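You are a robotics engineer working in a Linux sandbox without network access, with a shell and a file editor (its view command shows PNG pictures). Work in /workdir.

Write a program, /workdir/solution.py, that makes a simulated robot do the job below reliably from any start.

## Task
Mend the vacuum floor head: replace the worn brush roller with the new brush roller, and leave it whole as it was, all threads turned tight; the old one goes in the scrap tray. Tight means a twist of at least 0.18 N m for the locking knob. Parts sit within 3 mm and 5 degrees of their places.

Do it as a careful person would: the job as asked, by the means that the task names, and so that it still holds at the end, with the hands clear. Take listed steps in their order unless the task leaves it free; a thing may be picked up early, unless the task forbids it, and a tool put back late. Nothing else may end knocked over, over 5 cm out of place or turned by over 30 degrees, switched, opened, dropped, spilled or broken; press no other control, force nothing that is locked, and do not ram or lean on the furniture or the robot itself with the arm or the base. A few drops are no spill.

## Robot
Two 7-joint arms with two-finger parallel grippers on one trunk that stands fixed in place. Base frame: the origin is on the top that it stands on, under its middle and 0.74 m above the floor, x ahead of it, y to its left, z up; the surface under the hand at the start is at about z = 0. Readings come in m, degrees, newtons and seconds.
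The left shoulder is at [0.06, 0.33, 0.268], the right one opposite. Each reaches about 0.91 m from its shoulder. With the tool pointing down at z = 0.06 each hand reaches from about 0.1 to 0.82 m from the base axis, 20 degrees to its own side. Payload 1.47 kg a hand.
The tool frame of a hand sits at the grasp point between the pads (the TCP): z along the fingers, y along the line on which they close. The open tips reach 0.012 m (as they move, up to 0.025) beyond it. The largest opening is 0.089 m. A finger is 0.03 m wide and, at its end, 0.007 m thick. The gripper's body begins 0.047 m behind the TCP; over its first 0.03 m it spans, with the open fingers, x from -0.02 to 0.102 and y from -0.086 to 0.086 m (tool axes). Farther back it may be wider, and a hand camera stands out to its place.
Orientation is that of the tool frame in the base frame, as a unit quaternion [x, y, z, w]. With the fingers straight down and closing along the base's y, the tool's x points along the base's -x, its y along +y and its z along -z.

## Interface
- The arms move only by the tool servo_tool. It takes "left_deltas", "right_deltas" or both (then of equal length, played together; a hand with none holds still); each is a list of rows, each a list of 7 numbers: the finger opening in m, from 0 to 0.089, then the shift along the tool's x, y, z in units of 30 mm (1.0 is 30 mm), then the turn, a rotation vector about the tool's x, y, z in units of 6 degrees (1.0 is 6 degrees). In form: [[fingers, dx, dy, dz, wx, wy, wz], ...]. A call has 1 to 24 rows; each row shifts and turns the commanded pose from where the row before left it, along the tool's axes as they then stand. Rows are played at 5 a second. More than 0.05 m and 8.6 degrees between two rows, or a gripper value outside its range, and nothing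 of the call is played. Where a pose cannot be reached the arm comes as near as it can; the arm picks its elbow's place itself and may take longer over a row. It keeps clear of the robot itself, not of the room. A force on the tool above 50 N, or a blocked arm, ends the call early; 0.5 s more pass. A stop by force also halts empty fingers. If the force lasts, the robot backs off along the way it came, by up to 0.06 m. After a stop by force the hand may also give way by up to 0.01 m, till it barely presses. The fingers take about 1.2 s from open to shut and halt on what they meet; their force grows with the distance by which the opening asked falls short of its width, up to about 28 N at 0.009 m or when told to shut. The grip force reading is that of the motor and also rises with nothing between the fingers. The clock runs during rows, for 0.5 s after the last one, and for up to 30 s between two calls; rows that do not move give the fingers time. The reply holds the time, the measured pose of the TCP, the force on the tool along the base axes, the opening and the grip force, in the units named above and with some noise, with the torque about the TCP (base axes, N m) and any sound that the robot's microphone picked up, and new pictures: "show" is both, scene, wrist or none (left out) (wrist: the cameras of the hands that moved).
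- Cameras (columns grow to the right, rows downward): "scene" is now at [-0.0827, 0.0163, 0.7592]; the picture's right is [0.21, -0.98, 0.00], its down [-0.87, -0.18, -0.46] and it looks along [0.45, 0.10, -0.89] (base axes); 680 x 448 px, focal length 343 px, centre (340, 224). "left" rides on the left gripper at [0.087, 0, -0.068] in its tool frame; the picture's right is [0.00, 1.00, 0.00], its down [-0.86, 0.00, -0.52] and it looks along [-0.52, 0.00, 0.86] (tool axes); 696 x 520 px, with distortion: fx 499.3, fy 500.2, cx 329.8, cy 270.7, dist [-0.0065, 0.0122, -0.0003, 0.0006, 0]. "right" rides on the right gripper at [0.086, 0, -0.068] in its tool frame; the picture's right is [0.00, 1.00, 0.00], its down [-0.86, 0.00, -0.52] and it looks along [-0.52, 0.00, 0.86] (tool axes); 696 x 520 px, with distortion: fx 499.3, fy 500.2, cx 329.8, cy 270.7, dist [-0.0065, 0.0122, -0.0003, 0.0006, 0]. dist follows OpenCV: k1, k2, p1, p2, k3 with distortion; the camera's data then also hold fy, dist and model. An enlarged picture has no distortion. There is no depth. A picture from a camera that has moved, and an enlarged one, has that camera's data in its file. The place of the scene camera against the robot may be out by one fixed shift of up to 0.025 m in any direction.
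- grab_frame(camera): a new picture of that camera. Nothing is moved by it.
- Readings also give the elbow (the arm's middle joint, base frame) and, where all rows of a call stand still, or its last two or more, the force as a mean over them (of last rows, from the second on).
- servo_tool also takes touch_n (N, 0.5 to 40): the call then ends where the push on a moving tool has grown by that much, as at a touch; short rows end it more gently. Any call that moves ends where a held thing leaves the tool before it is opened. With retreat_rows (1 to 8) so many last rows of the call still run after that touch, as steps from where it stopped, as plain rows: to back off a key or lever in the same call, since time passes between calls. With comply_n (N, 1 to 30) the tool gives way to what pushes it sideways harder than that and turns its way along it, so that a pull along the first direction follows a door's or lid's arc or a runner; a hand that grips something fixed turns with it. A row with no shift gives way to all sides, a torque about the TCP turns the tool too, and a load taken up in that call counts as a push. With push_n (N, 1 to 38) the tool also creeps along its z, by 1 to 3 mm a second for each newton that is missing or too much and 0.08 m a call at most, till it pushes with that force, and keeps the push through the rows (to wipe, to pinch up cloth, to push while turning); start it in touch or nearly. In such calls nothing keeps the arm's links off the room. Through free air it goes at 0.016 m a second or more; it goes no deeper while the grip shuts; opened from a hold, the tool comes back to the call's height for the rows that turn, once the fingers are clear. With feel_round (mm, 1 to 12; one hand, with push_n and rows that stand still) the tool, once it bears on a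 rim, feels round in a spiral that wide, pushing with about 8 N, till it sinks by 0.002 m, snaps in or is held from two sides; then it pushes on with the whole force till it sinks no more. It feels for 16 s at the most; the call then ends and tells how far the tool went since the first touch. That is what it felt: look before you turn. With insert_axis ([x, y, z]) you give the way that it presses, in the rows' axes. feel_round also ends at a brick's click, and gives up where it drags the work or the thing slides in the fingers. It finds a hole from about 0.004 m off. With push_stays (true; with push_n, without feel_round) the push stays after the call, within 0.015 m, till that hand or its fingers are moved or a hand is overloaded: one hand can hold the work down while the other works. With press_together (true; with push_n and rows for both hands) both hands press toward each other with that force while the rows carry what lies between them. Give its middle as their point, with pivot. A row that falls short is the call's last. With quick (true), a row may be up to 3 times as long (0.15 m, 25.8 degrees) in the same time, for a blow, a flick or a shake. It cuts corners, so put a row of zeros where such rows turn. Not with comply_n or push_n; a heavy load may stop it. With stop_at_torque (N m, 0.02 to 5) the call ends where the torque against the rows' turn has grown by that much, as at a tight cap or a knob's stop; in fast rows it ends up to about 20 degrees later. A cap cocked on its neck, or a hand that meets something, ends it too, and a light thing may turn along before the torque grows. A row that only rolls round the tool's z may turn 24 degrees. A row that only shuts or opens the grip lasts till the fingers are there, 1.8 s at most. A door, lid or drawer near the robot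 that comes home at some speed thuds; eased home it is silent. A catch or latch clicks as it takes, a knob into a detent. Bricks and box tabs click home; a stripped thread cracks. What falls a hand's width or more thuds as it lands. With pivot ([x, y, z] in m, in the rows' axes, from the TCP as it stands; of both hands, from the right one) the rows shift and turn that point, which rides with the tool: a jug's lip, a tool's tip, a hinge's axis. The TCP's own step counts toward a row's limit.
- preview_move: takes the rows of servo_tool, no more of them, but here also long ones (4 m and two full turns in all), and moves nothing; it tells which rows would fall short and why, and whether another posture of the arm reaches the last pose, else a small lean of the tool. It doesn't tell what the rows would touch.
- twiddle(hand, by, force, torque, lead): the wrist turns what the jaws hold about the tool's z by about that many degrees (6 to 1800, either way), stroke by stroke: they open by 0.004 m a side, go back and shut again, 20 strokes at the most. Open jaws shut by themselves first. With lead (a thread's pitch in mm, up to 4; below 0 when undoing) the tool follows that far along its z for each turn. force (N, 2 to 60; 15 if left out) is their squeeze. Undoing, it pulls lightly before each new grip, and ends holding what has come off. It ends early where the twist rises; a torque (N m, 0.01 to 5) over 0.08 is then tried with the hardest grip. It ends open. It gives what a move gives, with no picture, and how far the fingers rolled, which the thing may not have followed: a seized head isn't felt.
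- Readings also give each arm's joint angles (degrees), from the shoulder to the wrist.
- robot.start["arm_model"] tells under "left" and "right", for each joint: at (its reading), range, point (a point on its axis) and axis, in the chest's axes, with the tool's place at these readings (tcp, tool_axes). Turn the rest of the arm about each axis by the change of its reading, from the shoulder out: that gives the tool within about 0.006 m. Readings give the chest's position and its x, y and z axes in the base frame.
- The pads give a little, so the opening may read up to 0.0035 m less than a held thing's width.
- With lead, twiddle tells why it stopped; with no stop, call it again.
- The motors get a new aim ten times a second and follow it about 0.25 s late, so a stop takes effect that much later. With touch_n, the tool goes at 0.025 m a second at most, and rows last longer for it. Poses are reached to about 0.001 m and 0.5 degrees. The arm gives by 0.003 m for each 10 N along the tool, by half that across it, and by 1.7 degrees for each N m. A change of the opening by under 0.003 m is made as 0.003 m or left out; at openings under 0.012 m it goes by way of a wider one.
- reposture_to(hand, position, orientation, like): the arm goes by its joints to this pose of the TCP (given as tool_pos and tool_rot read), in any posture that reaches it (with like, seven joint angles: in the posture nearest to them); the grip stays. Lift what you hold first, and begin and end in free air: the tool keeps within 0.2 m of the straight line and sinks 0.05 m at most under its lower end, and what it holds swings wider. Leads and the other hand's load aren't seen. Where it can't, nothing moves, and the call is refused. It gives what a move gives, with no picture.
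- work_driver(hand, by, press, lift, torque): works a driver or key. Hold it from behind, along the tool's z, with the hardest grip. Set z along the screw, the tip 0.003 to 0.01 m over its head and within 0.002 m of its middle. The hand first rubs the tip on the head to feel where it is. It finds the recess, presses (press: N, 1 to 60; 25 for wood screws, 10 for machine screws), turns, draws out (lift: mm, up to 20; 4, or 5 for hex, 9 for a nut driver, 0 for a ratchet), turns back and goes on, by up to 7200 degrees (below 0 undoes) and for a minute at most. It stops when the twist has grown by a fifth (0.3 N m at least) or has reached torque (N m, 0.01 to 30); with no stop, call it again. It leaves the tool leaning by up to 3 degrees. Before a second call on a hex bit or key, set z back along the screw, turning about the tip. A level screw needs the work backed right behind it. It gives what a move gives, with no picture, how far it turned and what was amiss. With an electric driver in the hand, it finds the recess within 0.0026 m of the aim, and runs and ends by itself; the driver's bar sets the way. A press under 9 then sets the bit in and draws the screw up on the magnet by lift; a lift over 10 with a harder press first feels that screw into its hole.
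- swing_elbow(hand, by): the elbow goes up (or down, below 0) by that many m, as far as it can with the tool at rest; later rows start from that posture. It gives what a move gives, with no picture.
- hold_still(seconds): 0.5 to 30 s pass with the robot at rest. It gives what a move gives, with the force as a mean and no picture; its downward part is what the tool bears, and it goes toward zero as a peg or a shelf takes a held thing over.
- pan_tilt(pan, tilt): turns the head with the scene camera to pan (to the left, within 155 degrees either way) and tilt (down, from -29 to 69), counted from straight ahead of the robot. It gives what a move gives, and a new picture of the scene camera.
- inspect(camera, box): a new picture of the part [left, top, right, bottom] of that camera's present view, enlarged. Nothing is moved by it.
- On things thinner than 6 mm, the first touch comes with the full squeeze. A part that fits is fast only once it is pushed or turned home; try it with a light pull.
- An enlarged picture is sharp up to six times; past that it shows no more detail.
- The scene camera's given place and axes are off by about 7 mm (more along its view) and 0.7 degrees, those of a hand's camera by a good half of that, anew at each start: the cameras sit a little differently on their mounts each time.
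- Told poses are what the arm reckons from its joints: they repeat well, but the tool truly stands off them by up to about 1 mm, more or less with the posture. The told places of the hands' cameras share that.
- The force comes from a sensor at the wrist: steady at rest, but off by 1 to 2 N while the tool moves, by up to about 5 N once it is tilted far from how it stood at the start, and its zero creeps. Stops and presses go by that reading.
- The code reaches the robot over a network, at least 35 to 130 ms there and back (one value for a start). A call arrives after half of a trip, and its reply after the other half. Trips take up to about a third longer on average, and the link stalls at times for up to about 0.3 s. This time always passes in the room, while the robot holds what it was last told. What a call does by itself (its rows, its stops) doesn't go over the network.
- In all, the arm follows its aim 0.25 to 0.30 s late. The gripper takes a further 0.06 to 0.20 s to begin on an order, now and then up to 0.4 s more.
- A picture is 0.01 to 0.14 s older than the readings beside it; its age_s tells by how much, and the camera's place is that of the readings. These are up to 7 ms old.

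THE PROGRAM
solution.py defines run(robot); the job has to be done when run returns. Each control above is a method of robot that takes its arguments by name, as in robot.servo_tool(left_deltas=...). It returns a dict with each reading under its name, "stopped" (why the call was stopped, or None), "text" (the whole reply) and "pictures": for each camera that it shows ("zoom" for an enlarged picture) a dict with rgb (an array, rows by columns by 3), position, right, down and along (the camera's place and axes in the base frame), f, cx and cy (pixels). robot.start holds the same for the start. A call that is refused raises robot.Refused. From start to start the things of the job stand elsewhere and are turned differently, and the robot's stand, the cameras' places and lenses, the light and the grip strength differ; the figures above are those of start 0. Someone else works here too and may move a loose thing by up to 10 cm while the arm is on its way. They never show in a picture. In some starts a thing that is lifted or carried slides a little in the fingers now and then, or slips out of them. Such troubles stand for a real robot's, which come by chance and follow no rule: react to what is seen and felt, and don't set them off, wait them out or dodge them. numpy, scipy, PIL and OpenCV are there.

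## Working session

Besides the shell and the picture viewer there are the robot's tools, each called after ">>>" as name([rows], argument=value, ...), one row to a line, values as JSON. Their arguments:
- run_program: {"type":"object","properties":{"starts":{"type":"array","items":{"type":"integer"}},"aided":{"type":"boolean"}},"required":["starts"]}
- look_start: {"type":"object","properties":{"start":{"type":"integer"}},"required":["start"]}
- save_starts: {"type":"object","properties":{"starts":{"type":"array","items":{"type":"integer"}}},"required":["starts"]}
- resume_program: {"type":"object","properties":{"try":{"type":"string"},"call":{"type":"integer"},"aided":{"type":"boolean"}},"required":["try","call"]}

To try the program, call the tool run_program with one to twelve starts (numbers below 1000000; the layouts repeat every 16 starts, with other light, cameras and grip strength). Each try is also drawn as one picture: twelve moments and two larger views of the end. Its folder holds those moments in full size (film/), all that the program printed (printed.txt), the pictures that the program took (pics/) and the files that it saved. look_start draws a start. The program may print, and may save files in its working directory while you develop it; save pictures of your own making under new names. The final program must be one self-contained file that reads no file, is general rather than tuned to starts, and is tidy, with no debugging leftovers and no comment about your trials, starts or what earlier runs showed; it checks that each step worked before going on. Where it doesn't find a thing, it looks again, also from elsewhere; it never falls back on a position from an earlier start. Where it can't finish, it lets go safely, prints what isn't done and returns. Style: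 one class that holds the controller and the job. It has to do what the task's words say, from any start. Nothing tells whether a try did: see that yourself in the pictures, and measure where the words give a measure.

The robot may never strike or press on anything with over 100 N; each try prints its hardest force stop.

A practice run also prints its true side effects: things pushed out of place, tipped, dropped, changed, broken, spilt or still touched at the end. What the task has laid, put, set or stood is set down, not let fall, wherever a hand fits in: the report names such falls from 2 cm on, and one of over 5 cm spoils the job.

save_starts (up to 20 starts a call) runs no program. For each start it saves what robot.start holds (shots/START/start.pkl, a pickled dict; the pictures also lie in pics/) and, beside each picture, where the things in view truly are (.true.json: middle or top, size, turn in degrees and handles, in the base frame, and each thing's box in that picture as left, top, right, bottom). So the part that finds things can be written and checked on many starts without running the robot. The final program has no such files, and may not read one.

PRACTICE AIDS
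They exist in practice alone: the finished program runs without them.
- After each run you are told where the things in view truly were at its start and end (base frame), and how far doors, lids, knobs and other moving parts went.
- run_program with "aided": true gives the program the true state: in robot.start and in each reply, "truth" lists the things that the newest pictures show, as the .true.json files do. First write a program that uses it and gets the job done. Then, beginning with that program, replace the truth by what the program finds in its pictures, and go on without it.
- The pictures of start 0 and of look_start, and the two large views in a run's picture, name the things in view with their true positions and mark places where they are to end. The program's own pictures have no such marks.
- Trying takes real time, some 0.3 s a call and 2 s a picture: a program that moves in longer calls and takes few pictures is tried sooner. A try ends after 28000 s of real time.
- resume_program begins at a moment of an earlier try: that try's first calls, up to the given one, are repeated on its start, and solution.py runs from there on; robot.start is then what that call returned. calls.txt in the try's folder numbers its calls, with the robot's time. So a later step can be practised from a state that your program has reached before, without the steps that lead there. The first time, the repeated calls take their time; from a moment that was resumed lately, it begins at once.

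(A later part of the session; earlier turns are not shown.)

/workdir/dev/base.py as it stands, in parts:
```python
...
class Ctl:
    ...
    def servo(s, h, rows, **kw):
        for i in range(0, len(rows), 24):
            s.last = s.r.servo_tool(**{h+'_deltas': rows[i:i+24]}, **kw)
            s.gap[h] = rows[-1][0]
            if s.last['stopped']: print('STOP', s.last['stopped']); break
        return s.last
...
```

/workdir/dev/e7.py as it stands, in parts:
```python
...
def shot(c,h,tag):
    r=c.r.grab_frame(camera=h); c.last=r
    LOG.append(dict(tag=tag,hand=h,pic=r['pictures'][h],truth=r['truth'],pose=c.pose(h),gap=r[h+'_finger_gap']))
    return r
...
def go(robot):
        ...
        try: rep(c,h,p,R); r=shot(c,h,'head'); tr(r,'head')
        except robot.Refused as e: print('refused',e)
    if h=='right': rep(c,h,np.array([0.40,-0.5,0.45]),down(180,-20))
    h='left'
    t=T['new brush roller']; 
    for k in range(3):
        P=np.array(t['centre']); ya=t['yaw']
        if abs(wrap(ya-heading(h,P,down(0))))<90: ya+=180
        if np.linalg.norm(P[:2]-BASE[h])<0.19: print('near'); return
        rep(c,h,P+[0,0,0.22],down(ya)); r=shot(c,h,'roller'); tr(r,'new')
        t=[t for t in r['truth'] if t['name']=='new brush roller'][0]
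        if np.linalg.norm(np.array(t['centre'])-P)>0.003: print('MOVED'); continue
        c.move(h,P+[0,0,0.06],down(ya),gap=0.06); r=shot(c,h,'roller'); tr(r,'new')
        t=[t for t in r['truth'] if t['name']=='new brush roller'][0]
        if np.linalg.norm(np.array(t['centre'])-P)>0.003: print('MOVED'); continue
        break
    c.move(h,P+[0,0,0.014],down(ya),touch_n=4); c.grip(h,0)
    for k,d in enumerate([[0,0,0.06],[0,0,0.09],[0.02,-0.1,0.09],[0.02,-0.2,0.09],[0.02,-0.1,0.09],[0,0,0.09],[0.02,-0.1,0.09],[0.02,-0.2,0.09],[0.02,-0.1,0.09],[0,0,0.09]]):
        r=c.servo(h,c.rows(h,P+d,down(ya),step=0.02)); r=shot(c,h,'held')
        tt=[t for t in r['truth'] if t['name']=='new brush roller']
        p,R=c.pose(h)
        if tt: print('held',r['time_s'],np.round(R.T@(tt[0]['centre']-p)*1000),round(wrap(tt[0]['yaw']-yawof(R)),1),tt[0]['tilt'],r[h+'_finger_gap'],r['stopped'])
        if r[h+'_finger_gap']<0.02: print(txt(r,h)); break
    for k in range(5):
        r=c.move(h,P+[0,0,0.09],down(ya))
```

>>> run_program(starts=[1,2,3,4,5,6,7,8,9,10,11,12], aided=true)

```text
start 1: the program crashed; ended at 6 s after 3 calls; force stops 0; side effects: none; picture: runs/009_start1/film.png
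truly, at the start (base frame, m): vacuum floor head middle [0.396, 0.097, 0.024], turned -99.0 degrees; new brush roller middle [0.239, 0.385, 0.024], turned 102.0 degrees; sole plate middle [0.363, 0.102, 0.037], turned -99.0 degrees; locking knob middle [0.416, 0.145, 0.039], turned -99.0 degrees; locking knob middle [0.401, 0.046, 0.039], turned -99.0 degrees; worn brush roller middle [0.334, 0.107, 0.026], turned -99.0 degrees; scrap tray top [0.4, -0.26, 0.004], turned -90.0 degrees; brush rest middle [0.266, 0.317, 0.013], turned -91.0 degrees; leaflet middle [0.66, 0.199, 0.133], turned -91.0 degrees; scrap tray middle [0.4, -0.26, 0.015], turned -90.0 degrees
truly, at the end (base frame, m): vacuum floor head middle [0.396, 0.097, 0.024], turned -99.0 degrees; new brush roller middle [0.239, 0.385, 0.024], turned 102.0 degrees; sole plate middle [0.363, 0.102, 0.037], turned -99.0 degrees; locking knob middle [0.416, 0.145, 0.039], turned -99.0 degrees; locking knob middle [0.401, 0.046, 0.039], turned -99.0 degrees; worn brush roller middle [0.334, 0.107, 0.026], turned -99.0 degrees; scrap tray top [0.4, -0.26, 0.004], turned -90.0 degrees; motor filters box middle [0.43, 0.64, 0.07], turned -78.0 degrees; wheel wax tin lid middle [0.41, -0.42, 0.027], turned -90.0 degrees; wheel wax tin middle [0.41, -0.42, 0.013], turned -90.0 degrees
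rep left 3.1 [0.0001 0.0005 0.0004] [-32.6, -29.5, -0.4, 113.6, 10.8, 79.0, -33.3] None
rep right 6.2 [-0.0004  0.0001  0.0002] [-32.6, -29.6, -0.3, 113.8, 10.6, 79.0, -33.4] None
Traceback (most recent call last):
  File "solution.py", line 74, in run
    try: go(robot)
         ~~^^^^^^^
  File "solution.py", line 83, in go
    r=shot(c,h,'survey')
  File "solution.py", line 71, in shot
    LOG.append(dict(tag=tag,hand=h,pic=r['pictures'][h],truth=r['truth'],pose=c.pose(h),gap=r[h+'_finger_gap']))
                                                                              ~~~~~~^^^
  File "solution.py", line 13, in pose
    return np.array(s.last[h+'_tool_pos']), Rot.from_quat(s.last[h+'_tool_rot']).as_matrix()
                    ~~~~~~^^^^^^^^^^^^^^^
KeyError: 'left_tool_pos'

start 2: the program crashed; ended at 6 s after 3 calls; force stops 0; side effects: none; picture: runs/009_start2/film.png
truly, at the start (base frame, m): vacuum floor head middle [0.301, 0.09, 0.024], turned -133.0 degrees; new brush roller middle [0.37, 0.495, 0.018], turned -154.0 degrees; sole plate middle [0.277, 0.113, 0.037], turned -133.0 degrees; locking knob middle [0.345, 0.118, 0.039], turned -133.0 degrees; locking knob middle [0.276, 0.045, 0.039], turned -133.0 degrees; worn brush roller middle [0.255, 0.133, 0.026], turned -133.0 degrees; scrap tray top [0.4, -0.26, 0.004], turned -90.0 degrees; leaflet middle [0.61, 0.039, 0.133], turned -86.0 degrees; brush rest middle [0.39, 0.335, 0.013], turned -90.0 degrees; scrap tray middle [0.4, -0.26, 0.015], turned -90.0 degrees; motor filters box middle [0.43, 0.64, 0.07], turned -78.0 degrees
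truly, at the end (base frame, m): vacuum floor head middle [0.301, 0.09, 0.024], turned -133.0 degrees; new brush roller middle [0.37, 0.495, 0.018], turned -154.0 degrees; sole plate middle [0.277, 0.113, 0.037], turned -133.0 degrees; locking knob middle [0.345, 0.118, 0.039], turned -133.0 degrees; locking knob middle [0.276, 0.045, 0.039], turned -133.0 degrees; worn brush roller middle [0.255, 0.133, 0.026], turned -133.0 degrees; scrap tray top [0.4, -0.26, 0.004], turned -90.0 degrees; motor filters box middle [0.43, 0.64, 0.07], turned -78.0 degrees; wheel wax tin lid middle [0.41, -0.42, 0.027], turned -90.0 degrees; wheel wax tin middle [0.41, -0.42, 0.013], turned -90.0 degrees
rep left 3.0 [0.0002 0.     0.0004] [-32.7, -29.5, -0.3, 113.7, 10.8, 79.0, -33.4] None
rep right 5.9 [-0.0005  0.      0.0003] [-31.2, -29.8, -1.3, 114.0, 10.2, 78.7, -32.7] None
Traceback (most recent call last):
  File "solution.py", line 74, in run
    try: go(robot)
         ~~^^^^^^^
  File "solution.py", line 83, in go
    r=shot(c,h,'survey')
  File "solution.py", line 71, in shot
    LOG.append(dict(tag=tag,hand=h,pic=r['pictures'][h],truth=r['truth'],pose=c.pose(h),gap=r[h+'_finger_gap']))
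                                                                              ~~~~~~^^^
  File "solution.py", line 13, in pose
    return np.array(s.last[h+'_tool_pos']), Rot.from_quat(s.last[h+'_tool_rot']).as_matrix()
                    ~~~~~~^^^^^^^^^^^^^^^
KeyError: 'left_tool_pos'

start 3: the program crashed; ended at 8 s after 3 calls; force stops 0; side effects: none; picture: runs/009_start3/film.png
truly, at the start (base frame, m): vacuum floor head middle [0.308, 0.078, 0.024], turned -128.0 degrees; sole plate middle [0.282, 0.099, 0.037], turned -128.0 degrees; locking knob middle [0.349, 0.11, 0.039], turned -128.0 degrees; locking knob middle [0.287, 0.031, 0.039], turned -128.0 degrees; worn brush roller middle [0.258, 0.117, 0.026], turned -128.0 degrees; scrap tray top [0.35, -0.26, 0.004], turned -90.0 degrees; motor filters box middle [0.38, 0.64, 0.07], turned -78.0 degrees; brush rest middle [0.34, 0.335, 0.013], turned -90.0 degrees; scrap tray middle [0.35, -0.26, 0.015], turned -90.0 degrees; leaflet middle [0.622, 0.147, 0.133], turned -90.0 degrees; wheel wax tin lid middle [0.36, -0.42, 0.027], turned -90.0 degrees; wheel wax tin middle [0.36, -0.42, 0.013], turned -90.0 degrees
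truly, at the end (base frame, m): vacuum floor head middle [0.308, 0.078, 0.024], turned -128.0 degrees; new brush roller middle [0.211, 0.454, 0.018], turned 170.0 degrees; sole plate middle [0.282, 0.099, 0.037], turned -128.0 degrees; locking knob middle [0.349, 0.11, 0.039], turned -128.0 degrees; locking knob middle [0.287, 0.031, 0.039], turned -128.0 degrees; worn brush roller middle [0.258, 0.117, 0.026], turned -128.0 degrees; scrap tray top [0.35, -0.26, 0.004], turned -90.0 degrees; motor filters box middle [0.38, 0.64, 0.07], turned -78.0 degrees; wheel wax tin lid middle [0.36, -0.42, 0.027], turned -90.0 degrees; wheel wax tin middle [0.36, -0.42, 0.013], turned -90.0 degrees
rep left 4.5 [0.0002 0.0004 0.0007] [-31.1, -29.5, -1.4, 113.7, 10.2, 78.8, -32.9] None
rep right 7.5 [-0.0005 -0.0003  0.    ] [-32.5, -29.6, -0.5, 113.8, 10.7, 79.0, -33.1] None
Traceback (most recent call last):
  File "solution.py", line 74, in run
    try: go(robot)
         ~~^^^^^^^
  File "solution.py", line 83, in go
    r=shot(c,h,'survey')
  File "solution.py", line 71, in shot
    LOG.append(dict(tag=tag,hand=h,pic=r['pictures'][h],truth=r['truth'],pose=c.pose(h),gap=r[h+'_finger_gap']))
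                                                                              ~~~~~~^^^
  File "solution.py", line 13, in pose
    return np.array(s.last[h+'_tool_pos']), Rot.from_quat(s.last[h+'_tool_rot']).as_matrix()
                    ~~~~~~^^^^^^^^^^^^^^^
KeyError: 'left_tool_pos'

start 4: the program crashed; ended at 8 s after 3 calls; force stops 0; side effects: none; picture: runs/009_start4/film.png
truly, at the start (base frame, m): vacuum floor head middle [0.332, 0.113, 0.024], turned -100.0 degrees; new brush roller middle [0.311, 0.447, 0.022], turned 131.0 degrees; sole plate middle [0.299, 0.119, 0.037], turned -100.0 degrees; locking knob middle [0.353, 0.16, 0.039], turned -100.0 degrees; locking knob middle [0.336, 0.062, 0.039], turned -100.0 degrees; worn brush roller middle [0.27, 0.124, 0.026], turned -100.0 degrees; scrap tray top [0.4, -0.26, 0.004], turned -90.0 degrees; brush rest middle [0.373, 0.338, 0.013], turned -89.0 degrees; leaflet middle [0.632, 0.208, 0.133], turned -100.0 degrees; motor filters box middle [0.43, 0.64, 0.07], turned -78.0 degrees; scrap tray middle [0.4, -0.26, 0.015], turned -90.0 degrees
truly, at the end (base frame, m): vacuum floor head middle [0.332, 0.113, 0.024], turned -100.0 degrees; new brush roller middle [0.311, 0.447, 0.022], turned 131.0 degrees; sole plate middle [0.299, 0.119, 0.037], turned -100.0 degrees; locking knob middle [0.353, 0.16, 0.039], turned -100.0 degrees; locking knob middle [0.336, 0.062, 0.039], turned -100.0 degrees; worn brush roller middle [0.27, 0.124, 0.026], turned -100.0 degrees; scrap tray top [0.4, -0.26, 0.004], turned -90.0 degrees; motor filters box middle [0.43, 0.64, 0.07], turned -78.0 degrees; wheel wax tin lid middle [0.41, -0.42, 0.027], turned -90.0 degrees;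 wheel wax tin middle [0.41, -0.42, 0.013], turned -90.0 degrees
rep left 4.5 [0.0002 0.0002 0.0002] [-32.2, -29.6, -0.6, 113.8, 10.5, 78.9, -33.3] None
rep right 7.4 [-0.0005 -0.0001 -0.0001] [-32.2, -29.7, -0.5, 114.0, 10.5, 78.8, -33.2] None
Traceback (most recent call last):
  File "solution.py", line 74, in run
    try: go(robot)
         ~~^^^^^^^
  File "solution.py", line 83, in go
    r=shot(c,h,'survey')
  File "solution.py", line 71, in shot
    LOG.append(dict(tag=tag,hand=h,pic=r['pictures'][h],truth=r['truth'],pose=c.pose(h),gap=r[h+'_finger_gap']))
                                                                              ~~~~~~^^^
  File "solution.py", line 13, in pose
    return np.array(s.last[h+'_tool_pos']), Rot.from_quat(s.last[h+'_tool_rot']).as_matrix()
                    ~~~~~~^^^^^^^^^^^^^^^
KeyError: 'left_tool_pos'

start 5: the program crashed; ended at 6 s after 3 calls; force stops 0; side effects: none; picture: runs/009_start5/film.png
truly, at the start (base frame, m): vacuum floor head middle [0.189, 0.065, 0.024], turned -86.0 degrees; new brush roller middle [0.381, 0.202, 0.022], turned 103.0 degrees; sole plate middle [0.155, 0.062, 0.037], turned -86.0 degrees; locking knob middle [0.197, 0.115, 0.039], turned -86.0 degrees; locking knob middle [0.205, 0.016, 0.039], turned -86.0 degrees; worn brush roller middle [0.126, 0.06, 0.026], turned -86.0 degrees; scrap tray top [0.35, -0.26, 0.004], turned -90.0 degrees; leaflet middle [0.579, 0.104, 0.133], turned -92.0 degrees; brush rest middle [0.325, 0.306, 0.013], turned -85.0 degrees; scrap tray middle [0.35, -0.26, 0.015], turned -90.0 degrees
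truly, at the end (base frame, m): vacuum floor head middle [0.189, 0.065, 0.024], turned -86.0 degrees; new brush roller middle [0.381, 0.202, 0.022], turned 103.0 degrees; sole plate middle [0.155, 0.062, 0.037], turned -86.0 degrees; locking knob middle [0.197, 0.115, 0.039], turned -86.0 degrees; locking knob middle [0.205, 0.016, 0.039], turned -86.0 degrees; worn brush roller middle [0.126, 0.06, 0.026], turned -86.0 degrees; scrap tray top [0.35, -0.26, 0.004], turned -90.0 degrees; motor filters box middle [0.38, 0.64, 0.07], turned -78.0 degrees; wheel wax tin lid middle [0.36, -0.42, 0.027], turned -90.0 degrees; wheel wax tin middle [0.36, -0.42, 0.013], turned -90.0 degrees
rep left 3.0 [-0.0003  0.0001  0.0001] [-32.5, -29.6, -0.4, 113.8, 10.7, 79.0, -33.4] None
rep right 5.9 [0.     0.0003 0.    ] [-32.5, -29.7, -0.4, 113.9, 10.8, 78.8, -33.3] None
Traceback (most recent call last):
  File "solution.py", line 74, in run
    try: go(robot)
         ~~^^^^^^^
  File "solution.py", line 83, in go
    r=shot(c,h,'survey')
  File "solution.py", line 71, in shot
    LOG.append(dict(tag=tag,hand=h,pic=r['pictures'][h],truth=r['truth'],pose=c.pose(h),gap=r[h+'_finger_gap']))
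                                                                              ~~~~~~^^^
  File "solution.py", line 13, in pose
    return np.array(s.last[h+'_tool_pos']), Rot.from_quat(s.last[h+'_tool_rot']).as_matrix()
                    ~~~~~~^^^^^^^^^^^^^^^
KeyError: 'left_tool_pos'

start 6: the program crashed; ended at 7 s after 3 calls; force stops 0; side effects: none; picture: runs/009_start6/film.png
truly, at the start (base frame, m): vacuum floor head middle [0.2, 0.099, 0.024], turned -66.0 degrees; new brush roller middle [0.341, 0.471, 0.018], turned 148.0 degrees; sole plate middle [0.17, 0.085, 0.037], turned -66.0 degrees; locking knob middle [0.191, 0.15, 0.039], turned -66.0 degrees; locking knob middle [0.232, 0.059, 0.039], turned -66.0 degrees; worn brush roller middle [0.143, 0.073, 0.026], turned -66.0 degrees; scrap tray top [0.3, -0.26, 0.004], turned -90.0 degrees; leaflet middle [0.574, 0.087, 0.133], turned -89.0 degrees; motor filters box middle [0.33, 0.64, 0.07], turned -78.0 degrees; brush rest middle [0.29, 0.335, 0.013], turned -90.0 degrees
truly, at the end (base frame, m): vacuum floor head middle [0.2, 0.099, 0.024], turned -66.0 degrees; new brush roller middle [0.341, 0.471, 0.018], turned 148.0 degrees; sole plate middle [0.17, 0.085, 0.037], turned -66.0 degrees; locking knob middle [0.191, 0.15, 0.039], turned -66.0 degrees; locking knob middle [0.232, 0.059, 0.039], turned -66.0 degrees; worn brush roller middle [0.143, 0.073, 0.026], turned -66.0 degrees; scrap tray top [0.3, -0.26, 0.004], turned -90.0 degrees; motor filters box middle [0.33, 0.64, 0.07], turned -78.0 degrees; wheel wax tin lid middle [0.31, -0.42, 0.027], turned -90.0 degrees
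rep left 4.3 [ 0.0001 -0.0001  0.    ] [-31.2, -29.5, -1.3, 113.8, 10.1, 78.9, -32.8] None
rep right 7.2 [-0.0003 -0.0002 -0.0001] [-32.7, -29.6, -0.3, 113.9, 10.7, 78.9, -33.3] None
Traceback (most recent call last):
  File "solution.py", line 74, in run
    try: go(robot)
         ~~^^^^^^^
  File "solution.py", line 83, in go
    r=shot(c,h,'survey')
  File "solution.py", line 71, in shot
    LOG.append(dict(tag=tag,hand=h,pic=r['pictures'][h],truth=r['truth'],pose=c.pose(h),gap=r[h+'_finger_gap']))
                                                                              ~~~~~~^^^
  File "solution.py", line 13, in pose
    return np.array(s.last[h+'_tool_pos']), Rot.from_quat(s.last[h+'_tool_rot']).as_matrix()
                    ~~~~~~^^^^^^^^^^^^^^^
KeyError: 'left_tool_pos'

start 7: the program crashed; ended at 6 s after 3 calls; force stops 0; side effects: none; picture: runs/009_start7/film.png
truly, at the start (base frame, m): vacuum floor head middle [0.234, 0.079, 0.024], turned -81.0 degrees; new brush roller middle [0.371, 0.403, 0.023], turned -113.0 degrees; sole plate middle [0.201, 0.074, 0.037], turned -81.0 degrees; locking knob middle [0.238, 0.131, 0.039], turned -81.0 degrees; locking knob middle [0.255, 0.032, 0.039], turned -81.0 degrees; worn brush roller middle [0.172, 0.069, 0.026], turned -81.0 degrees; scrap tray top [0.3, -0.26, 0.004], turned -90.0 degrees; brush rest middle [0.296, 0.337, 0.013], turned -101.0 degrees; leaflet middle [0.56, 0.085, 0.133], turned -87.0 degrees; motor filters box middle [0.33, 0.64, 0.07], turned -78.0 degrees; scrap tray middle [0.3, -0.26, 0.015], turned -90.0 degrees
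truly, at the end (base frame, m): vacuum floor head middle [0.234, 0.079, 0.024], turned -81.0 degrees; new brush roller middle [0.371, 0.403, 0.023], turned -113.0 degrees; sole plate middle [0.201, 0.074, 0.037], turned -81.0 degrees; locking knob middle [0.238, 0.131, 0.039], turned -81.0 degrees; locking knob middle [0.255, 0.032, 0.039], turned -81.0 degrees; worn brush roller middle [0.172, 0.069, 0.026], turned -81.0 degrees; scrap tray top [0.3, -0.26, 0.004], turned -90.0 degrees; motor filters box middle [0.33, 0.64, 0.07], turned -78.0 degrees; wheel wax tin lid middle [0.31, -0.42, 0.027], turned -90.0 degrees
rep left 3.2 [ 0.0001 -0.0005 -0.0005] [-32.6, -29.5, -0.3, 113.8, 10.8, 79.1, -33.3] None
rep right 6.1 [ 0.     -0.0007 -0.0001] [-32.7, -29.6, -0.5, 114.0, 11.0, 78.8, -33.4] None
Traceback (most recent call last):
  File "solution.py", line 74, in run
    try: go(robot)
         ~~^^^^^^^
  File "solution.py", line 83, in go
    r=shot(c,h,'survey')
  File "solution.py", line 71, in shot
    LOG.append(dict(tag=tag,hand=h,pic=r['pictures'][h],truth=r['truth'],pose=c.pose(h),gap=r[h+'_finger_gap']))
                                                                              ~~~~~~^^^
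  File "solution.py", line 13, in pose
    return np.array(s.last[h+'_tool_pos']), Rot.from_quat(s.last[h+'_tool_rot']).as_matrix()
                    ~~~~~~^^^^^^^^^^^^^^^
KeyError: 'left_tool_pos'

start 8: the program crashed; ended at 6 s after 3 calls; force stops 0; side effects: none; picture: runs/009_start8/film.png
truly, at the start (base frame, m): vacuum floor head middle [0.313, -0.375, 0.024], turned -55.0 degrees; new brush roller middle [0.241, 0.099, 0.022], turned 84.0 degrees; sole plate middle [0.285, -0.394, 0.037], turned -55.0 degrees; locking knob middle [0.294, -0.327, 0.039], turned -55.0 degrees; locking knob middle [0.352, -0.409, 0.039], turned -55.0 degrees; worn brush roller middle [0.261, -0.411, 0.026], turned -55.0 degrees; scrap tray top [0.35, -0.61, 0.004], turned -90.0 degrees; brush rest middle [0.275, 0.002, 0.013], turned -60.0 degrees; motor filters box middle [0.38, 0.29, 0.07], turned -78.0 degrees; leaflet middle [0.585, -0.307, 0.133], turned -91.0 degrees; wheel wax tin lid middle [0.36, -0.77, 0.027], turned -90.0 degrees; wheel wax tin middle [0.36, -0.77, 0.013], turned -90.0 degrees
truly, at the end (base frame, m): vacuum floor head middle [0.313, -0.375, 0.024], turned -55.0 degrees; new brush roller middle [0.241, 0.099, 0.022], turned 84.0 degrees; sole plate middle [0.285, -0.394, 0.037], turned -55.0 degrees; locking knob middle [0.294, -0.327, 0.039], turned -55.0 degrees; locking knob middle [0.352, -0.409, 0.039], turned -55.0 degrees; worn brush roller middle [0.261, -0.411, 0.026], turned -55.0 degrees; scrap tray top [0.35, -0.61, 0.004], turned -90.0 degrees; motor filters box middle [0.38, 0.29, 0.07], turned -78.0 degrees
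rep left 2.9 [-0.0005  0.0005 -0.0001] [-32.7, -29.7, -0.3, 114.0, 10.8, 78.8, -33.4] None
rep right 6.1 [-0.0004  0.0002  0.0005] [-32.7, -29.8, -0.3, 114.0, 10.8, 78.8, -33.6] None
Traceback (most recent call last):
  File "solution.py", line 74, in run
    try: go(robot)
         ~~^^^^^^^
  File "solution.py", line 83, in go
    r=shot(c,h,'survey')
  File "solution.py", line 71, in shot
    LOG.append(dict(tag=tag,hand=h,pic=r['pictures'][h],truth=r['truth'],pose=c.pose(h),gap=r[h+'_finger_gap']))
                                                                              ~~~~~~^^^
  File "solution.py", line 13, in pose
    return np.array(s.last[h+'_tool_pos']), Rot.from_quat(s.last[h+'_tool_rot']).as_matrix()
                    ~~~~~~^^^^^^^^^^^^^^^
KeyError: 'left_tool_pos'

start 9: the program crashed; ended at 7 s after 3 calls; force stops 0; side effects: none; picture: runs/009_start9/film.png
truly, at the start (base frame, m): vacuum floor head middle [0.25, 0.099, 0.024], turned -114.0 degrees; new brush roller middle [0.486, 0.497, 0.018], turned -17.0 degrees; sole plate middle [0.219, 0.113, 0.037], turned -114.0 degrees; locking knob middle [0.282, 0.14, 0.039], turned -114.0 degrees; locking knob middle [0.241, 0.048, 0.039], turned -114.0 degrees; worn brush roller middle [0.192, 0.125, 0.026], turned -114.0 degrees; scrap tray top [0.4, -0.26, 0.004], turned -90.0 degrees; motor filters box middle [0.43, 0.64, 0.07], turned -78.0 degrees; brush rest middle [0.39, 0.335, 0.013], turned -90.0 degrees; scrap tray middle [0.4, -0.26, 0.015], turned -90.0 degrees; leaflet middle [0.628, 0.155, 0.133], turned -90.0 degrees
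truly, at the end (base frame, m): vacuum floor head middle [0.25, 0.099, 0.024], turned -114.0 degrees; new brush roller middle [0.486, 0.497, 0.018], turned -17.0 degrees; sole plate middle [0.219, 0.113, 0.037], turned -114.0 degrees; locking knob middle [0.282, 0.14, 0.039], turned -114.0 degrees; locking knob middle [0.241, 0.048, 0.039], turned -114.0 degrees; worn brush roller middle [0.192, 0.125, 0.026], turned -114.0 degrees; scrap tray top [0.4, -0.26, 0.004], turned -90.0 degrees; motor filters box middle [0.43, 0.64, 0.07], turned -78.0 degrees; wheel wax tin lid middle [0.41, -0.42, 0.027], turned -90.0 degrees; wheel wax tin middle [0.41, -0.42, 0.013], turned -90.0 degrees
rep left 4.4 [0.0001 0.0001 0.0001] [-32.8, -29.5, -0.2, 113.8, 10.9, 79.0, -33.5] None
rep right 7.3 [-0.0002 -0.0006  0.0004] [-32.1, -29.6, -0.7, 113.8, 10.6, 78.9, -33.2] None
Traceback (most recent call last):
  File "solution.py", line 74, in run
    try: go(robot)
         ~~^^^^^^^
  File "solution.py", line 83, in go
    r=shot(c,h,'survey')
  File "solution.py", line 71, in shot
    LOG.append(dict(tag=tag,hand=h,pic=r['pictures'][h],truth=r['truth'],pose=c.pose(h),gap=r[h+'_finger_gap']))
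                                                                              ~~~~~~^^^
  File "solution.py", line 13, in pose
    return np.array(s.last[h+'_tool_pos']), Rot.from_quat(s.last[h+'_tool_rot']).as_matrix()
                    ~~~~~~^^^^^^^^^^^^^^^
KeyError: 'left_tool_pos'

start 10: the program crashed; ended at 6 s after 3 calls; force stops 0; side effects: none; picture: runs/009_start10/film.png
truly, at the start (base frame, m): vacuum floor head middle [0.193, 0.066, 0.024], turned -86.0 degrees; new brush roller middle [0.355, 0.421, 0.018], turned 173.0 degrees; sole plate middle [0.16, 0.063, 0.037], turned -86.0 degrees; locking knob middle [0.202, 0.117, 0.039], turned -86.0 degrees; locking knob middle [0.209, 0.017, 0.039], turned -86.0 degrees; worn brush roller middle [0.13, 0.061, 0.026], turned -86.0 degrees; scrap tray top [0.35, -0.31, 0.004], turned -90.0 degrees; leaflet middle [0.484, -0.032, 0.133], turned -89.0 degrees; brush rest middle [0.34, 0.285, 0.013], turned -90.0 degrees; motor filters box middle [0.38, 0.59, 0.07], turned -78.0 degrees; scrap tray middle [0.35, -0.31, 0.015], turned -90.0 degrees
truly, at the end (base frame, m): vacuum floor head middle [0.193, 0.066, 0.024], turned -86.0 degrees; new brush roller middle [0.355, 0.421, 0.018], turned 173.0 degrees; sole plate middle [0.16, 0.063, 0.037], turned -86.0 degrees; locking knob middle [0.202, 0.117, 0.039], turned -86.0 degrees; locking knob middle [0.209, 0.017, 0.039], turned -86.0 degrees; worn brush roller middle [0.13, 0.061, 0.026], turned -86.0 degrees; scrap tray top [0.35, -0.31, 0.004], turned -90.0 degrees; motor filters box middle [0.38, 0.59, 0.07], turned -78.0 degrees; wheel wax tin lid middle [0.36, -0.47, 0.027], turned -90.0 degrees; wheel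 wax tin middle [0.36, -0.47, 0.013], turned -90.0 degrees
rep left 3.0 [ 0.     -0.0001  0.0001] [-32.6, -29.3, -0.3, 113.6, 10.8, 79.2, -33.4] None
rep right 5.9 [-0.0001 -0.0004  0.0003] [-32.8, -29.4, -0.2, 113.6, 10.8, 79.2, -33.4] None
Traceback (most recent call last):
  File "solution.py", line 74, in run
    try: go(robot)
         ~~^^^^^^^
  File "solution.py", line 83, in go
    r=shot(c,h,'survey')
  File "solution.py", line 71, in shot
    LOG.append(dict(tag=tag,hand=h,pic=r['pictures'][h],truth=r['truth'],pose=c.pose(h),gap=r[h+'_finger_gap']))
                                                                              ~~~~~~^^^
  File "solution.py", line 13, in pose
    return np.array(s.last[h+'_tool_pos']), Rot.from_quat(s.last[h+'_tool_rot']).as_matrix()
                    ~~~~~~^^^^^^^^^^^^^^^
KeyError: 'left_tool_pos'

start 11: the program crashed; ended at 7 s after 3 calls; force stops 0; side effects: none; picture: runs/009_start11/film.png
truly, at the start (base frame, m): vacuum floor head middle [0.309, 0.067, 0.024], turned -128.0 degrees; new brush roller middle [0.296, 0.47, 0.018], turned 5.0 degrees; sole plate middle [0.283, 0.087, 0.037], turned -128.0 degrees; locking knob middle [0.35, 0.098, 0.039], turned -128.0 degrees; locking knob middle [0.288, 0.02, 0.039], turned -128.0 degrees; worn brush roller middle [0.26, 0.106, 0.026], turned -128.0 degrees; scrap tray top [0.4, -0.26, 0.004], turned -90.0 degrees; leaflet middle [0.577, 0.02, 0.133], turned -90.0 degrees; motor filters box middle [0.43, 0.64, 0.07], turned -78.0 degrees; brush rest middle [0.39, 0.335, 0.013], turned -90.0 degrees; scrap tray middle [0.4, -0.26, 0.015], turned -90.0 degrees; wheel wax tin lid middle [0.41, -0.42, 0.027], turned -90.0 degrees
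truly, at the end (base frame, m): vacuum floor head middle [0.309, 0.067, 0.024], turned -128.0 degrees; new brush roller middle [0.296, 0.47, 0.018], turned 5.0 degrees; sole plate middle [0.283, 0.087, 0.037], turned -128.0 degrees; locking knob middle [0.35, 0.098, 0.039], turned -128.0 degrees; locking knob middle [0.288, 0.02, 0.039], turned -128.0 degrees; worn brush roller middle [0.26, 0.106, 0.026], turned -128.0 degrees; scrap tray top [0.4, -0.26, 0.004], turned -90.0 degrees; motor filters box middle [0.43, 0.64, 0.07], turned -78.0 degrees; wheel wax tin lid middle [0.41, -0.42, 0.027], turned -90.0 degrees; wheel wax tin middle [0.41, -0.42, 0.013], turned -90.0 degrees
rep left 4.5 [-0.0005 -0.0001  0.0001] [-31.5, -29.8, -1.1, 114.1, 10.3, 78.7, -33.3] None
rep right 7.4 [-0.0004 -0.0003 -0.0002] [-31.2, -29.7, -1.4, 114.0, 10.2, 78.8, -33.2] None
Traceback (most recent call last):
  File "solution.py", line 74, in run
    try: go(robot)
         ~~^^^^^^^
  File "solution.py", line 83, in go
    r=shot(c,h,'survey')
  File "solution.py", line 71, in shot
    LOG.append(dict(tag=tag,hand=h,pic=r['pictures'][h],truth=r['truth'],pose=c.pose(h),gap=r[h+'_finger_gap']))
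                                                                              ~~~~~~^^^
  File "solution.py", line 13, in pose
    return np.array(s.last[h+'_tool_pos']), Rot.from_quat(s.last[h+'_tool_rot']).as_matrix()
                    ~~~~~~^^^^^^^^^^^^^^^
KeyError: 'left_tool_pos'

start 12: the program crashed; ended at 7 s after 3 calls; force stops 0; side effects: none; picture: runs/009_start12/film.png
truly, at the start (base frame, m): vacuum floor head middle [0.248, 0.191, 0.024], turned -99.0 degrees; new brush roller middle [0.416, 0.541, 0.021], turned -167.0 degrees; sole plate middle [0.215, 0.196, 0.037], turned -99.0 degrees; locking knob middle [0.268, 0.238, 0.039], turned -99.0 degrees; locking knob middle [0.252, 0.139, 0.039], turned -99.0 degrees; worn brush roller middle [0.185, 0.201, 0.026], turned -99.0 degrees; scrap tray top [0.43, 0.115, 0.004], turned 180.0 degrees; scrap tray middle [0.43, 0.115, 0.015], turned 180.0 degrees; brush rest middle [0.358, 0.456, 0.013], turned -104.0 degrees; leaflet middle [0.627, 0.239, 0.133], turned -83.0 degrees; motor filters box middle [0.43, 0.74, 0.07], turned -78.0 degrees; wheel wax tin lid middle [0.41, -0.32, 0.027], turned -90.0 degrees; wheel wax tin middle [0.41, -0.32, 0.013], turned -90.0 degrees
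truly, at the end (base frame, m): vacuum floor head middle [0.248, 0.191, 0.024], turned -99.0 degrees; new brush roller middle [0.416, 0.541, 0.021], turned -167.0 degrees; sole plate middle [0.215, 0.196, 0.037], turned -99.0 degrees; locking knob middle [0.268, 0.238, 0.039], turned -99.0 degrees; locking knob middle [0.252, 0.139, 0.039], turned -99.0 degrees; worn brush roller middle [0.185, 0.201, 0.026], turned -99.0 degrees; scrap tray top [0.43, 0.115, 0.004], turned 180.0 degrees; brush rest middle [0.358, 0.456, 0.013], turned -104.0 degrees
rep left 4.4 [0.0001 0.     0.    ] [-32.3, -29.5, -0.6, 113.7, 10.8, 79.1, -33.3] None
rep right 7.2 [-0.0001  0.0002  0.0001] [-32.8, -29.6, -0.1, 113.8, 10.7, 79.0, -33.1] None
Traceback (most recent call last):
  File "solution.py", line 74, in run
    try: go(robot)
         ~~^^^^^^^
  File "solution.py", line 83, in go
    r=shot(c,h,'survey')
  File "solution.py", line 71, in shot
    LOG.append(dict(tag=tag,hand=h,pic=r['pictures'][h],truth=r['truth'],pose=c.pose(h),gap=r[h+'_finger_gap']))
                                                                              ~~~~~~^^^
  File "solution.py", line 13, in pose
    return np.array(s.last[h+'_tool_pos']), Rot.from_quat(s.last[h+'_tool_rot']).as_matrix()
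                    ~~~~~~^^^^^^^^^^^^^^^
KeyError: 'left_tool_pos'
```

```bash
cd /workdir; ls runs | tail -12 | tr '\n' ' '; for d in $(ls runs | tail -12); do echo == $d; grep -E 'held|MOVED|refus|STOP|Error|near' runs/$d/printed.txt | cut -c1-150 | awk '{k=$3 $4 $5 $6 $7 $8; if (k!=p) print; p=k}' | head -8; done
```

```text
009_start1 009_start10 009_start11 009_start12 009_start2 009_start3 009_start4 009_start5 009_start6 009_start7 009_start8 009_start9 == 009_start1
== 009_start10
== 009_start11
== 009_start12
== 009_start2
== 009_start3
== 009_start4
== 009_start5
== 009_start6
== 009_start7
== 009_start8
== 009_start9
```

```bash
cd /workdir; rm -rf runs/009_*
sed -i 's/r=c.r.grab_frame(camera=h); c.last=r/r=c.r.grab_frame(camera=h); r={**c.last,**r}/' dev/e7.py
sed -i "s/^    try: go(robot)/    import sys; sys.stdout=open('log.txt','w',buffering=1)\n    try: go(robot)/; s/<0.19: print/<0.185: print/" dev/e7.py
cat dev/base.py dev/e7.py > solution.py
```

```text
(no output)
```

>>> run_program(starts=[2,4], aided=true)

```text
start 2: the program ran to its end; ended at 63 s after 49 calls; force stops 0; side effects: wj brush is still touched; picture: runs/010_start2/film.png
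truly, at the start (base frame, m): vacuum floor head middle [0.301, 0.09, 0.024], turned -133.0 degrees; new brush roller middle [0.37, 0.495, 0.018], turned -154.0 degrees; sole plate middle [0.277, 0.113, 0.037], turned -133.0 degrees; locking knob middle [0.345, 0.118, 0.039], turned -133.0 degrees; locking knob middle [0.276, 0.045, 0.039], turned -133.0 degrees; worn brush roller middle [0.255, 0.133, 0.026], turned -133.0 degrees; scrap tray top [0.4, -0.26, 0.004], turned -90.0 degrees; leaflet middle [0.61, 0.039, 0.133], turned -86.0 degrees; brush rest middle [0.39, 0.335, 0.013], turned -90.0 degrees; scrap tray middle [0.4, -0.26, 0.015], turned -90.0 degrees; motor filters box middle [0.43, 0.64, 0.07], turned -78.0 degrees
truly, at the end (base frame, m): vacuum floor head middle [0.301, 0.09, 0.024], turned -133.0 degrees; new brush roller middle [0.369, 0.496, 0.094], turned -155.0 degrees; sole plate middle [0.277, 0.113, 0.037], turned -133.0 degrees; locking knob middle [0.345, 0.118, 0.039], turned -133.0 degrees; locking knob middle [0.276, 0.045, 0.039], turned -133.0 degrees; worn brush roller middle [0.255, 0.133, 0.026], turned -133.0 degrees; scrap tray top [0.4, -0.26, 0.004], turned -90.0 degrees; motor filters box middle [0.43, 0.64, 0.07], turned -78.0 degrees; brush rest middle [0.39, 0.335, 0.013], turned -90.0 degrees; wheel wax tin lid middle [0.41, -0.42, 0.027], turned -90.0 degrees; wheel wax tin middle [0.41, -0.42, 0.013], turned -90.0 degrees

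start 4: the program ran to its end; ended at 64 s after 49 calls; force stops 0; side effects: wj brush is still touched; picture: runs/010_start4/film.png
truly, at the start (base frame, m): vacuum floor head middle [0.332, 0.113, 0.024], turned -100.0 degrees; new brush roller middle [0.311, 0.447, 0.022], turned 131.0 degrees; sole plate middle [0.299, 0.119, 0.037], turned -100.0 degrees; locking knob middle [0.353, 0.16, 0.039], turned -100.0 degrees; locking knob middle [0.336, 0.062, 0.039], turned -100.0 degrees; worn brush roller middle [0.27, 0.124, 0.026], turned -100.0 degrees; scrap tray top [0.4, -0.26, 0.004], turned -90.0 degrees; brush rest middle [0.373, 0.338, 0.013], turned -89.0 degrees; leaflet middle [0.632, 0.208, 0.133], turned -100.0 degrees; motor filters box middle [0.43, 0.64, 0.07], turned -78.0 degrees; scrap tray middle [0.4, -0.26, 0.015], turned -90.0 degrees
truly, at the end (base frame, m): vacuum floor head middle [0.332, 0.113, 0.024], turned -100.0 degrees; new brush roller middle [0.311, 0.447, 0.097], turned 131.0 degrees; sole plate middle [0.299, 0.119, 0.037], turned -100.0 degrees; locking knob middle [0.353, 0.16, 0.039], turned -100.0 degrees; locking knob middle [0.336, 0.062, 0.039], turned -100.0 degrees; worn brush roller middle [0.27, 0.124, 0.026], turned -100.0 degrees; scrap tray top [0.4, -0.26, 0.004], turned -90.0 degrees; brush rest middle [0.373, 0.338, 0.013], turned -89.0 degrees; motor filters box middle [0.43, 0.64, 0.07], turned -78.0 degrees; leaflet middle [0.632, 0.208, 0.133], turned -100.0 degrees; wheel wax tin lid middle [0.41, -0.42, 0.027], turned -90.0 degrees; wheel wax tin middle [0.41, -0.42, 0.013], turned -90.0 degrees
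```

```bash
cd /workdir; ls runs/010_start2;  cut -c1-170 runs/010_start2/log.txt | head -40;  grep held runs/010_start4/log.txt
```

```text
calls.txt
film
film.png
log.pkl
log.txt
pics
printed.txt
solution.py
rep left 3.0 [-0.0002  0.0003  0.0005] [-32.8, -29.4, -0.3, 113.5, 10.8, 79.3, -33.7] None
rep right 5.9 [-0.0004  0.0001  0.0001] [-31.2, -29.8, -1.3, 114.0, 10.2, 78.7, -32.7] None
rep left 8.1 [ 0.     -0.0009  0.    ] [31.3, -30.4, 0.3, 114.4, -10.5, 79.0, 31.9] None
rep right 10.2 [-0.0005  0.0003  0.    ] [31.1, -30.5, 0.4, 114.5, -10.4, 79.1, 31.8] None
rep left 12.5 [ 0.      0.0006 -0.0002] [-33.0, -29.6, -0.1, 114.0, 11.0, 78.8, -33.7] None
rep right 14.6 [ 0.0001 -0.0002  0.0001] [-33.0, -29.6, -0.2, 113.8, 11.2, 78.9, -33.8] None
rep left 16.9 [-0.0001 -0.0001 -0.0001] [46.3, -61.9, -0.3, 168.5, -2.2, 48.5, 4.4] None
[('vacuum floor', [0.301, 0.09, 0.024], -133.0, 0)]
rep left 20.1 [ 0.0001 -0.      0.0001] [16.4, -31.4, 23.1, 151.9, 25.0, 61.0, -109.5] None
[('vacuum floor', [0.301, 0.09, 0.024], -133.0, 0)]
rep left 25.1 [-0.     -0.0001 -0.    ] [50.5, -28.6, -1.5, 152.2, -12.5, 58.1, 103.0] None
[('vacuum floor', [0.301, 0.09, 0.024], -133.0, 0)]
rep left 31.2 [-0.0004 -0.0007  0.0002] [64.4, -40.2, -18.2, 158.9, -13.4, 60.5, -166.0] None
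[('vacuum floor', [0.301, 0.09, 0.024], -133.0, 0)]
rep left 35.3 [-0.0003 -0.0003  0.0001] [-27.7, -23.3, -0.3, 138.0, -0.1, 65.5, -1.9] None
[('new brush ro', [0.37, 0.495, 0.018], -154.0, 0)]
move left [0.37  0.495 0.078] err [0.9 0.6 0.1] 0.12 F [0.0, -0.2, -0.5] gap 0.06 [-27.0, -6.2, -1.1, 152.1, -0.1, 34.2, -2.0]
[('new brush ro', [0.37, 0.495, 0.018], -154.0, 0)]
move left [0.37  0.495 0.032] err [-0.2  0.1 -0.7] 0.34 F [0.3, 0.2, -0.3] gap 0.06 [-26.8, 2.1, -1.3, 153.8, 0.4, 23.8, -2.5]
grip 0 0.036 28.5 [0.3, -0.2, -0.1]
held 42.4 [ 0.  0. 13.] 0.1 0 0.036 None
held 43.5 [ 0.  0. 14.] 0.1 0 0.036 None
held 45.4 [-0.  0. 14.] -0.5 0 0.036 None
held 47.3 [ 1.  0. 14.] 0.1 0 0.036 None
held 49.2 [-0.  0. 14.] -0.0 0 0.036 None
held 51.3 [-0.  0. 14.] -0.0 0 0.036 None
held 53.2 [ 1.  0. 13.] 0.1 0 0.036 None
held 54.9 [-0.  0. 13.] -0.1 0 0.036 None
held 56.6 [ 1.  0. 13.] -0.0 0 0.036 None
held 58.5 [-0. -0. 14.] -0.1 0 0.036 None
move left [0.37  0.495 0.108] err [ 0.  -0.6 -0.3] 0.12 F [0.4, 0.3, -1.8] gap 0.036 [-27.3, -11.3, -0.6, 151.0, -0.4, 40.3, -1.6]
move left [0.37  0.495 0.108] err [-0.1 -0.4  0.2] 0.36 F [0.8, 0.1, -1.6] gap 0.036 [-27.2, -11.3, -1.0, 150.9, 0.3, 40.5, -2.3]
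move left [0.37  0.495 0.108] err [-0.4  0.5 -0.2] 0.12 F [0.6, -0.1, -1.7] gap 0.036 [-27.3, -11.3, -0.7, 150.9, -0.4, 40.3, -1.7]
move left [0.37  0.495 0.108] err [ 0.9 -0.3  0.4] 0.12 F [0.7, 0.0, -1.6] gap 0.036 [-27.2, -11.2, -0.6, 150.8, -0.4, 40.4, -1.6]
move left [0.37  0.495 0.108] err [-0.8  1.  -0.6] 0.79 F [0.5, -0.7, -1.3] gap 0.036 [-27.2, -10.8, -1.1, 150.5, 0.1, 40.9, -2.9]
held 43.4 [-1.  0. 14.] 0.0 3 0.036 None
held 44.5 [-1. -0. 15.] 0.0 3 0.036 None
held 46.5 [-1. -0. 15.] 0.1 3 0.036 None
held 48.2 [-1.  0. 15.] -0.1 3 0.036 None
held 50.2 [-1.  0. 14.] 0.4 3 0.036 None
held 52.2 [-1. -0. 14.] 0.0 2 0.036 None
held 54.1 [-1.  0. 15.] 0.4 3 0.036 None
held 55.9 [-1.  0. 14.] -0.1 3 0.036 None
held 57.8 [-1.  0. 14.] -0.1 3 0.036 None
held 59.8 [-1. -0. 14.] -0.1 3 0.036 None
```

```bash
cd /workdir; python3 - <<'EOF'
s=open('dev/e7.py').read()
s=s[:s.index("    for k in range(5):\n        r=c.move")]
s+='''    for k in range(4):
        r=c.servo(h,[[0,0,0,0,0,0,0]]); print('zero',r[h+'_tool_pos'],r[h+'_tool_rot'])
    for k in range(6):
        r=c.servo(h,[[0,0,0,0.0033,0,0,0]]); print('tiny',r[h+'_tool_pos'],r[h+'_tool_rot'])
    for k in range(6):
        r=c.servo(h,[[0,0,0,0.033,0,0,0]]*2,touch_n=5); print('2mm',r[h+'_tool_pos'],r[h+'_tool_rot'])
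'''
open('dev/e7.py','w').write(s)
EOF
cat dev/base.py dev/e7.py > solution.py
```

```text
(no output)
```

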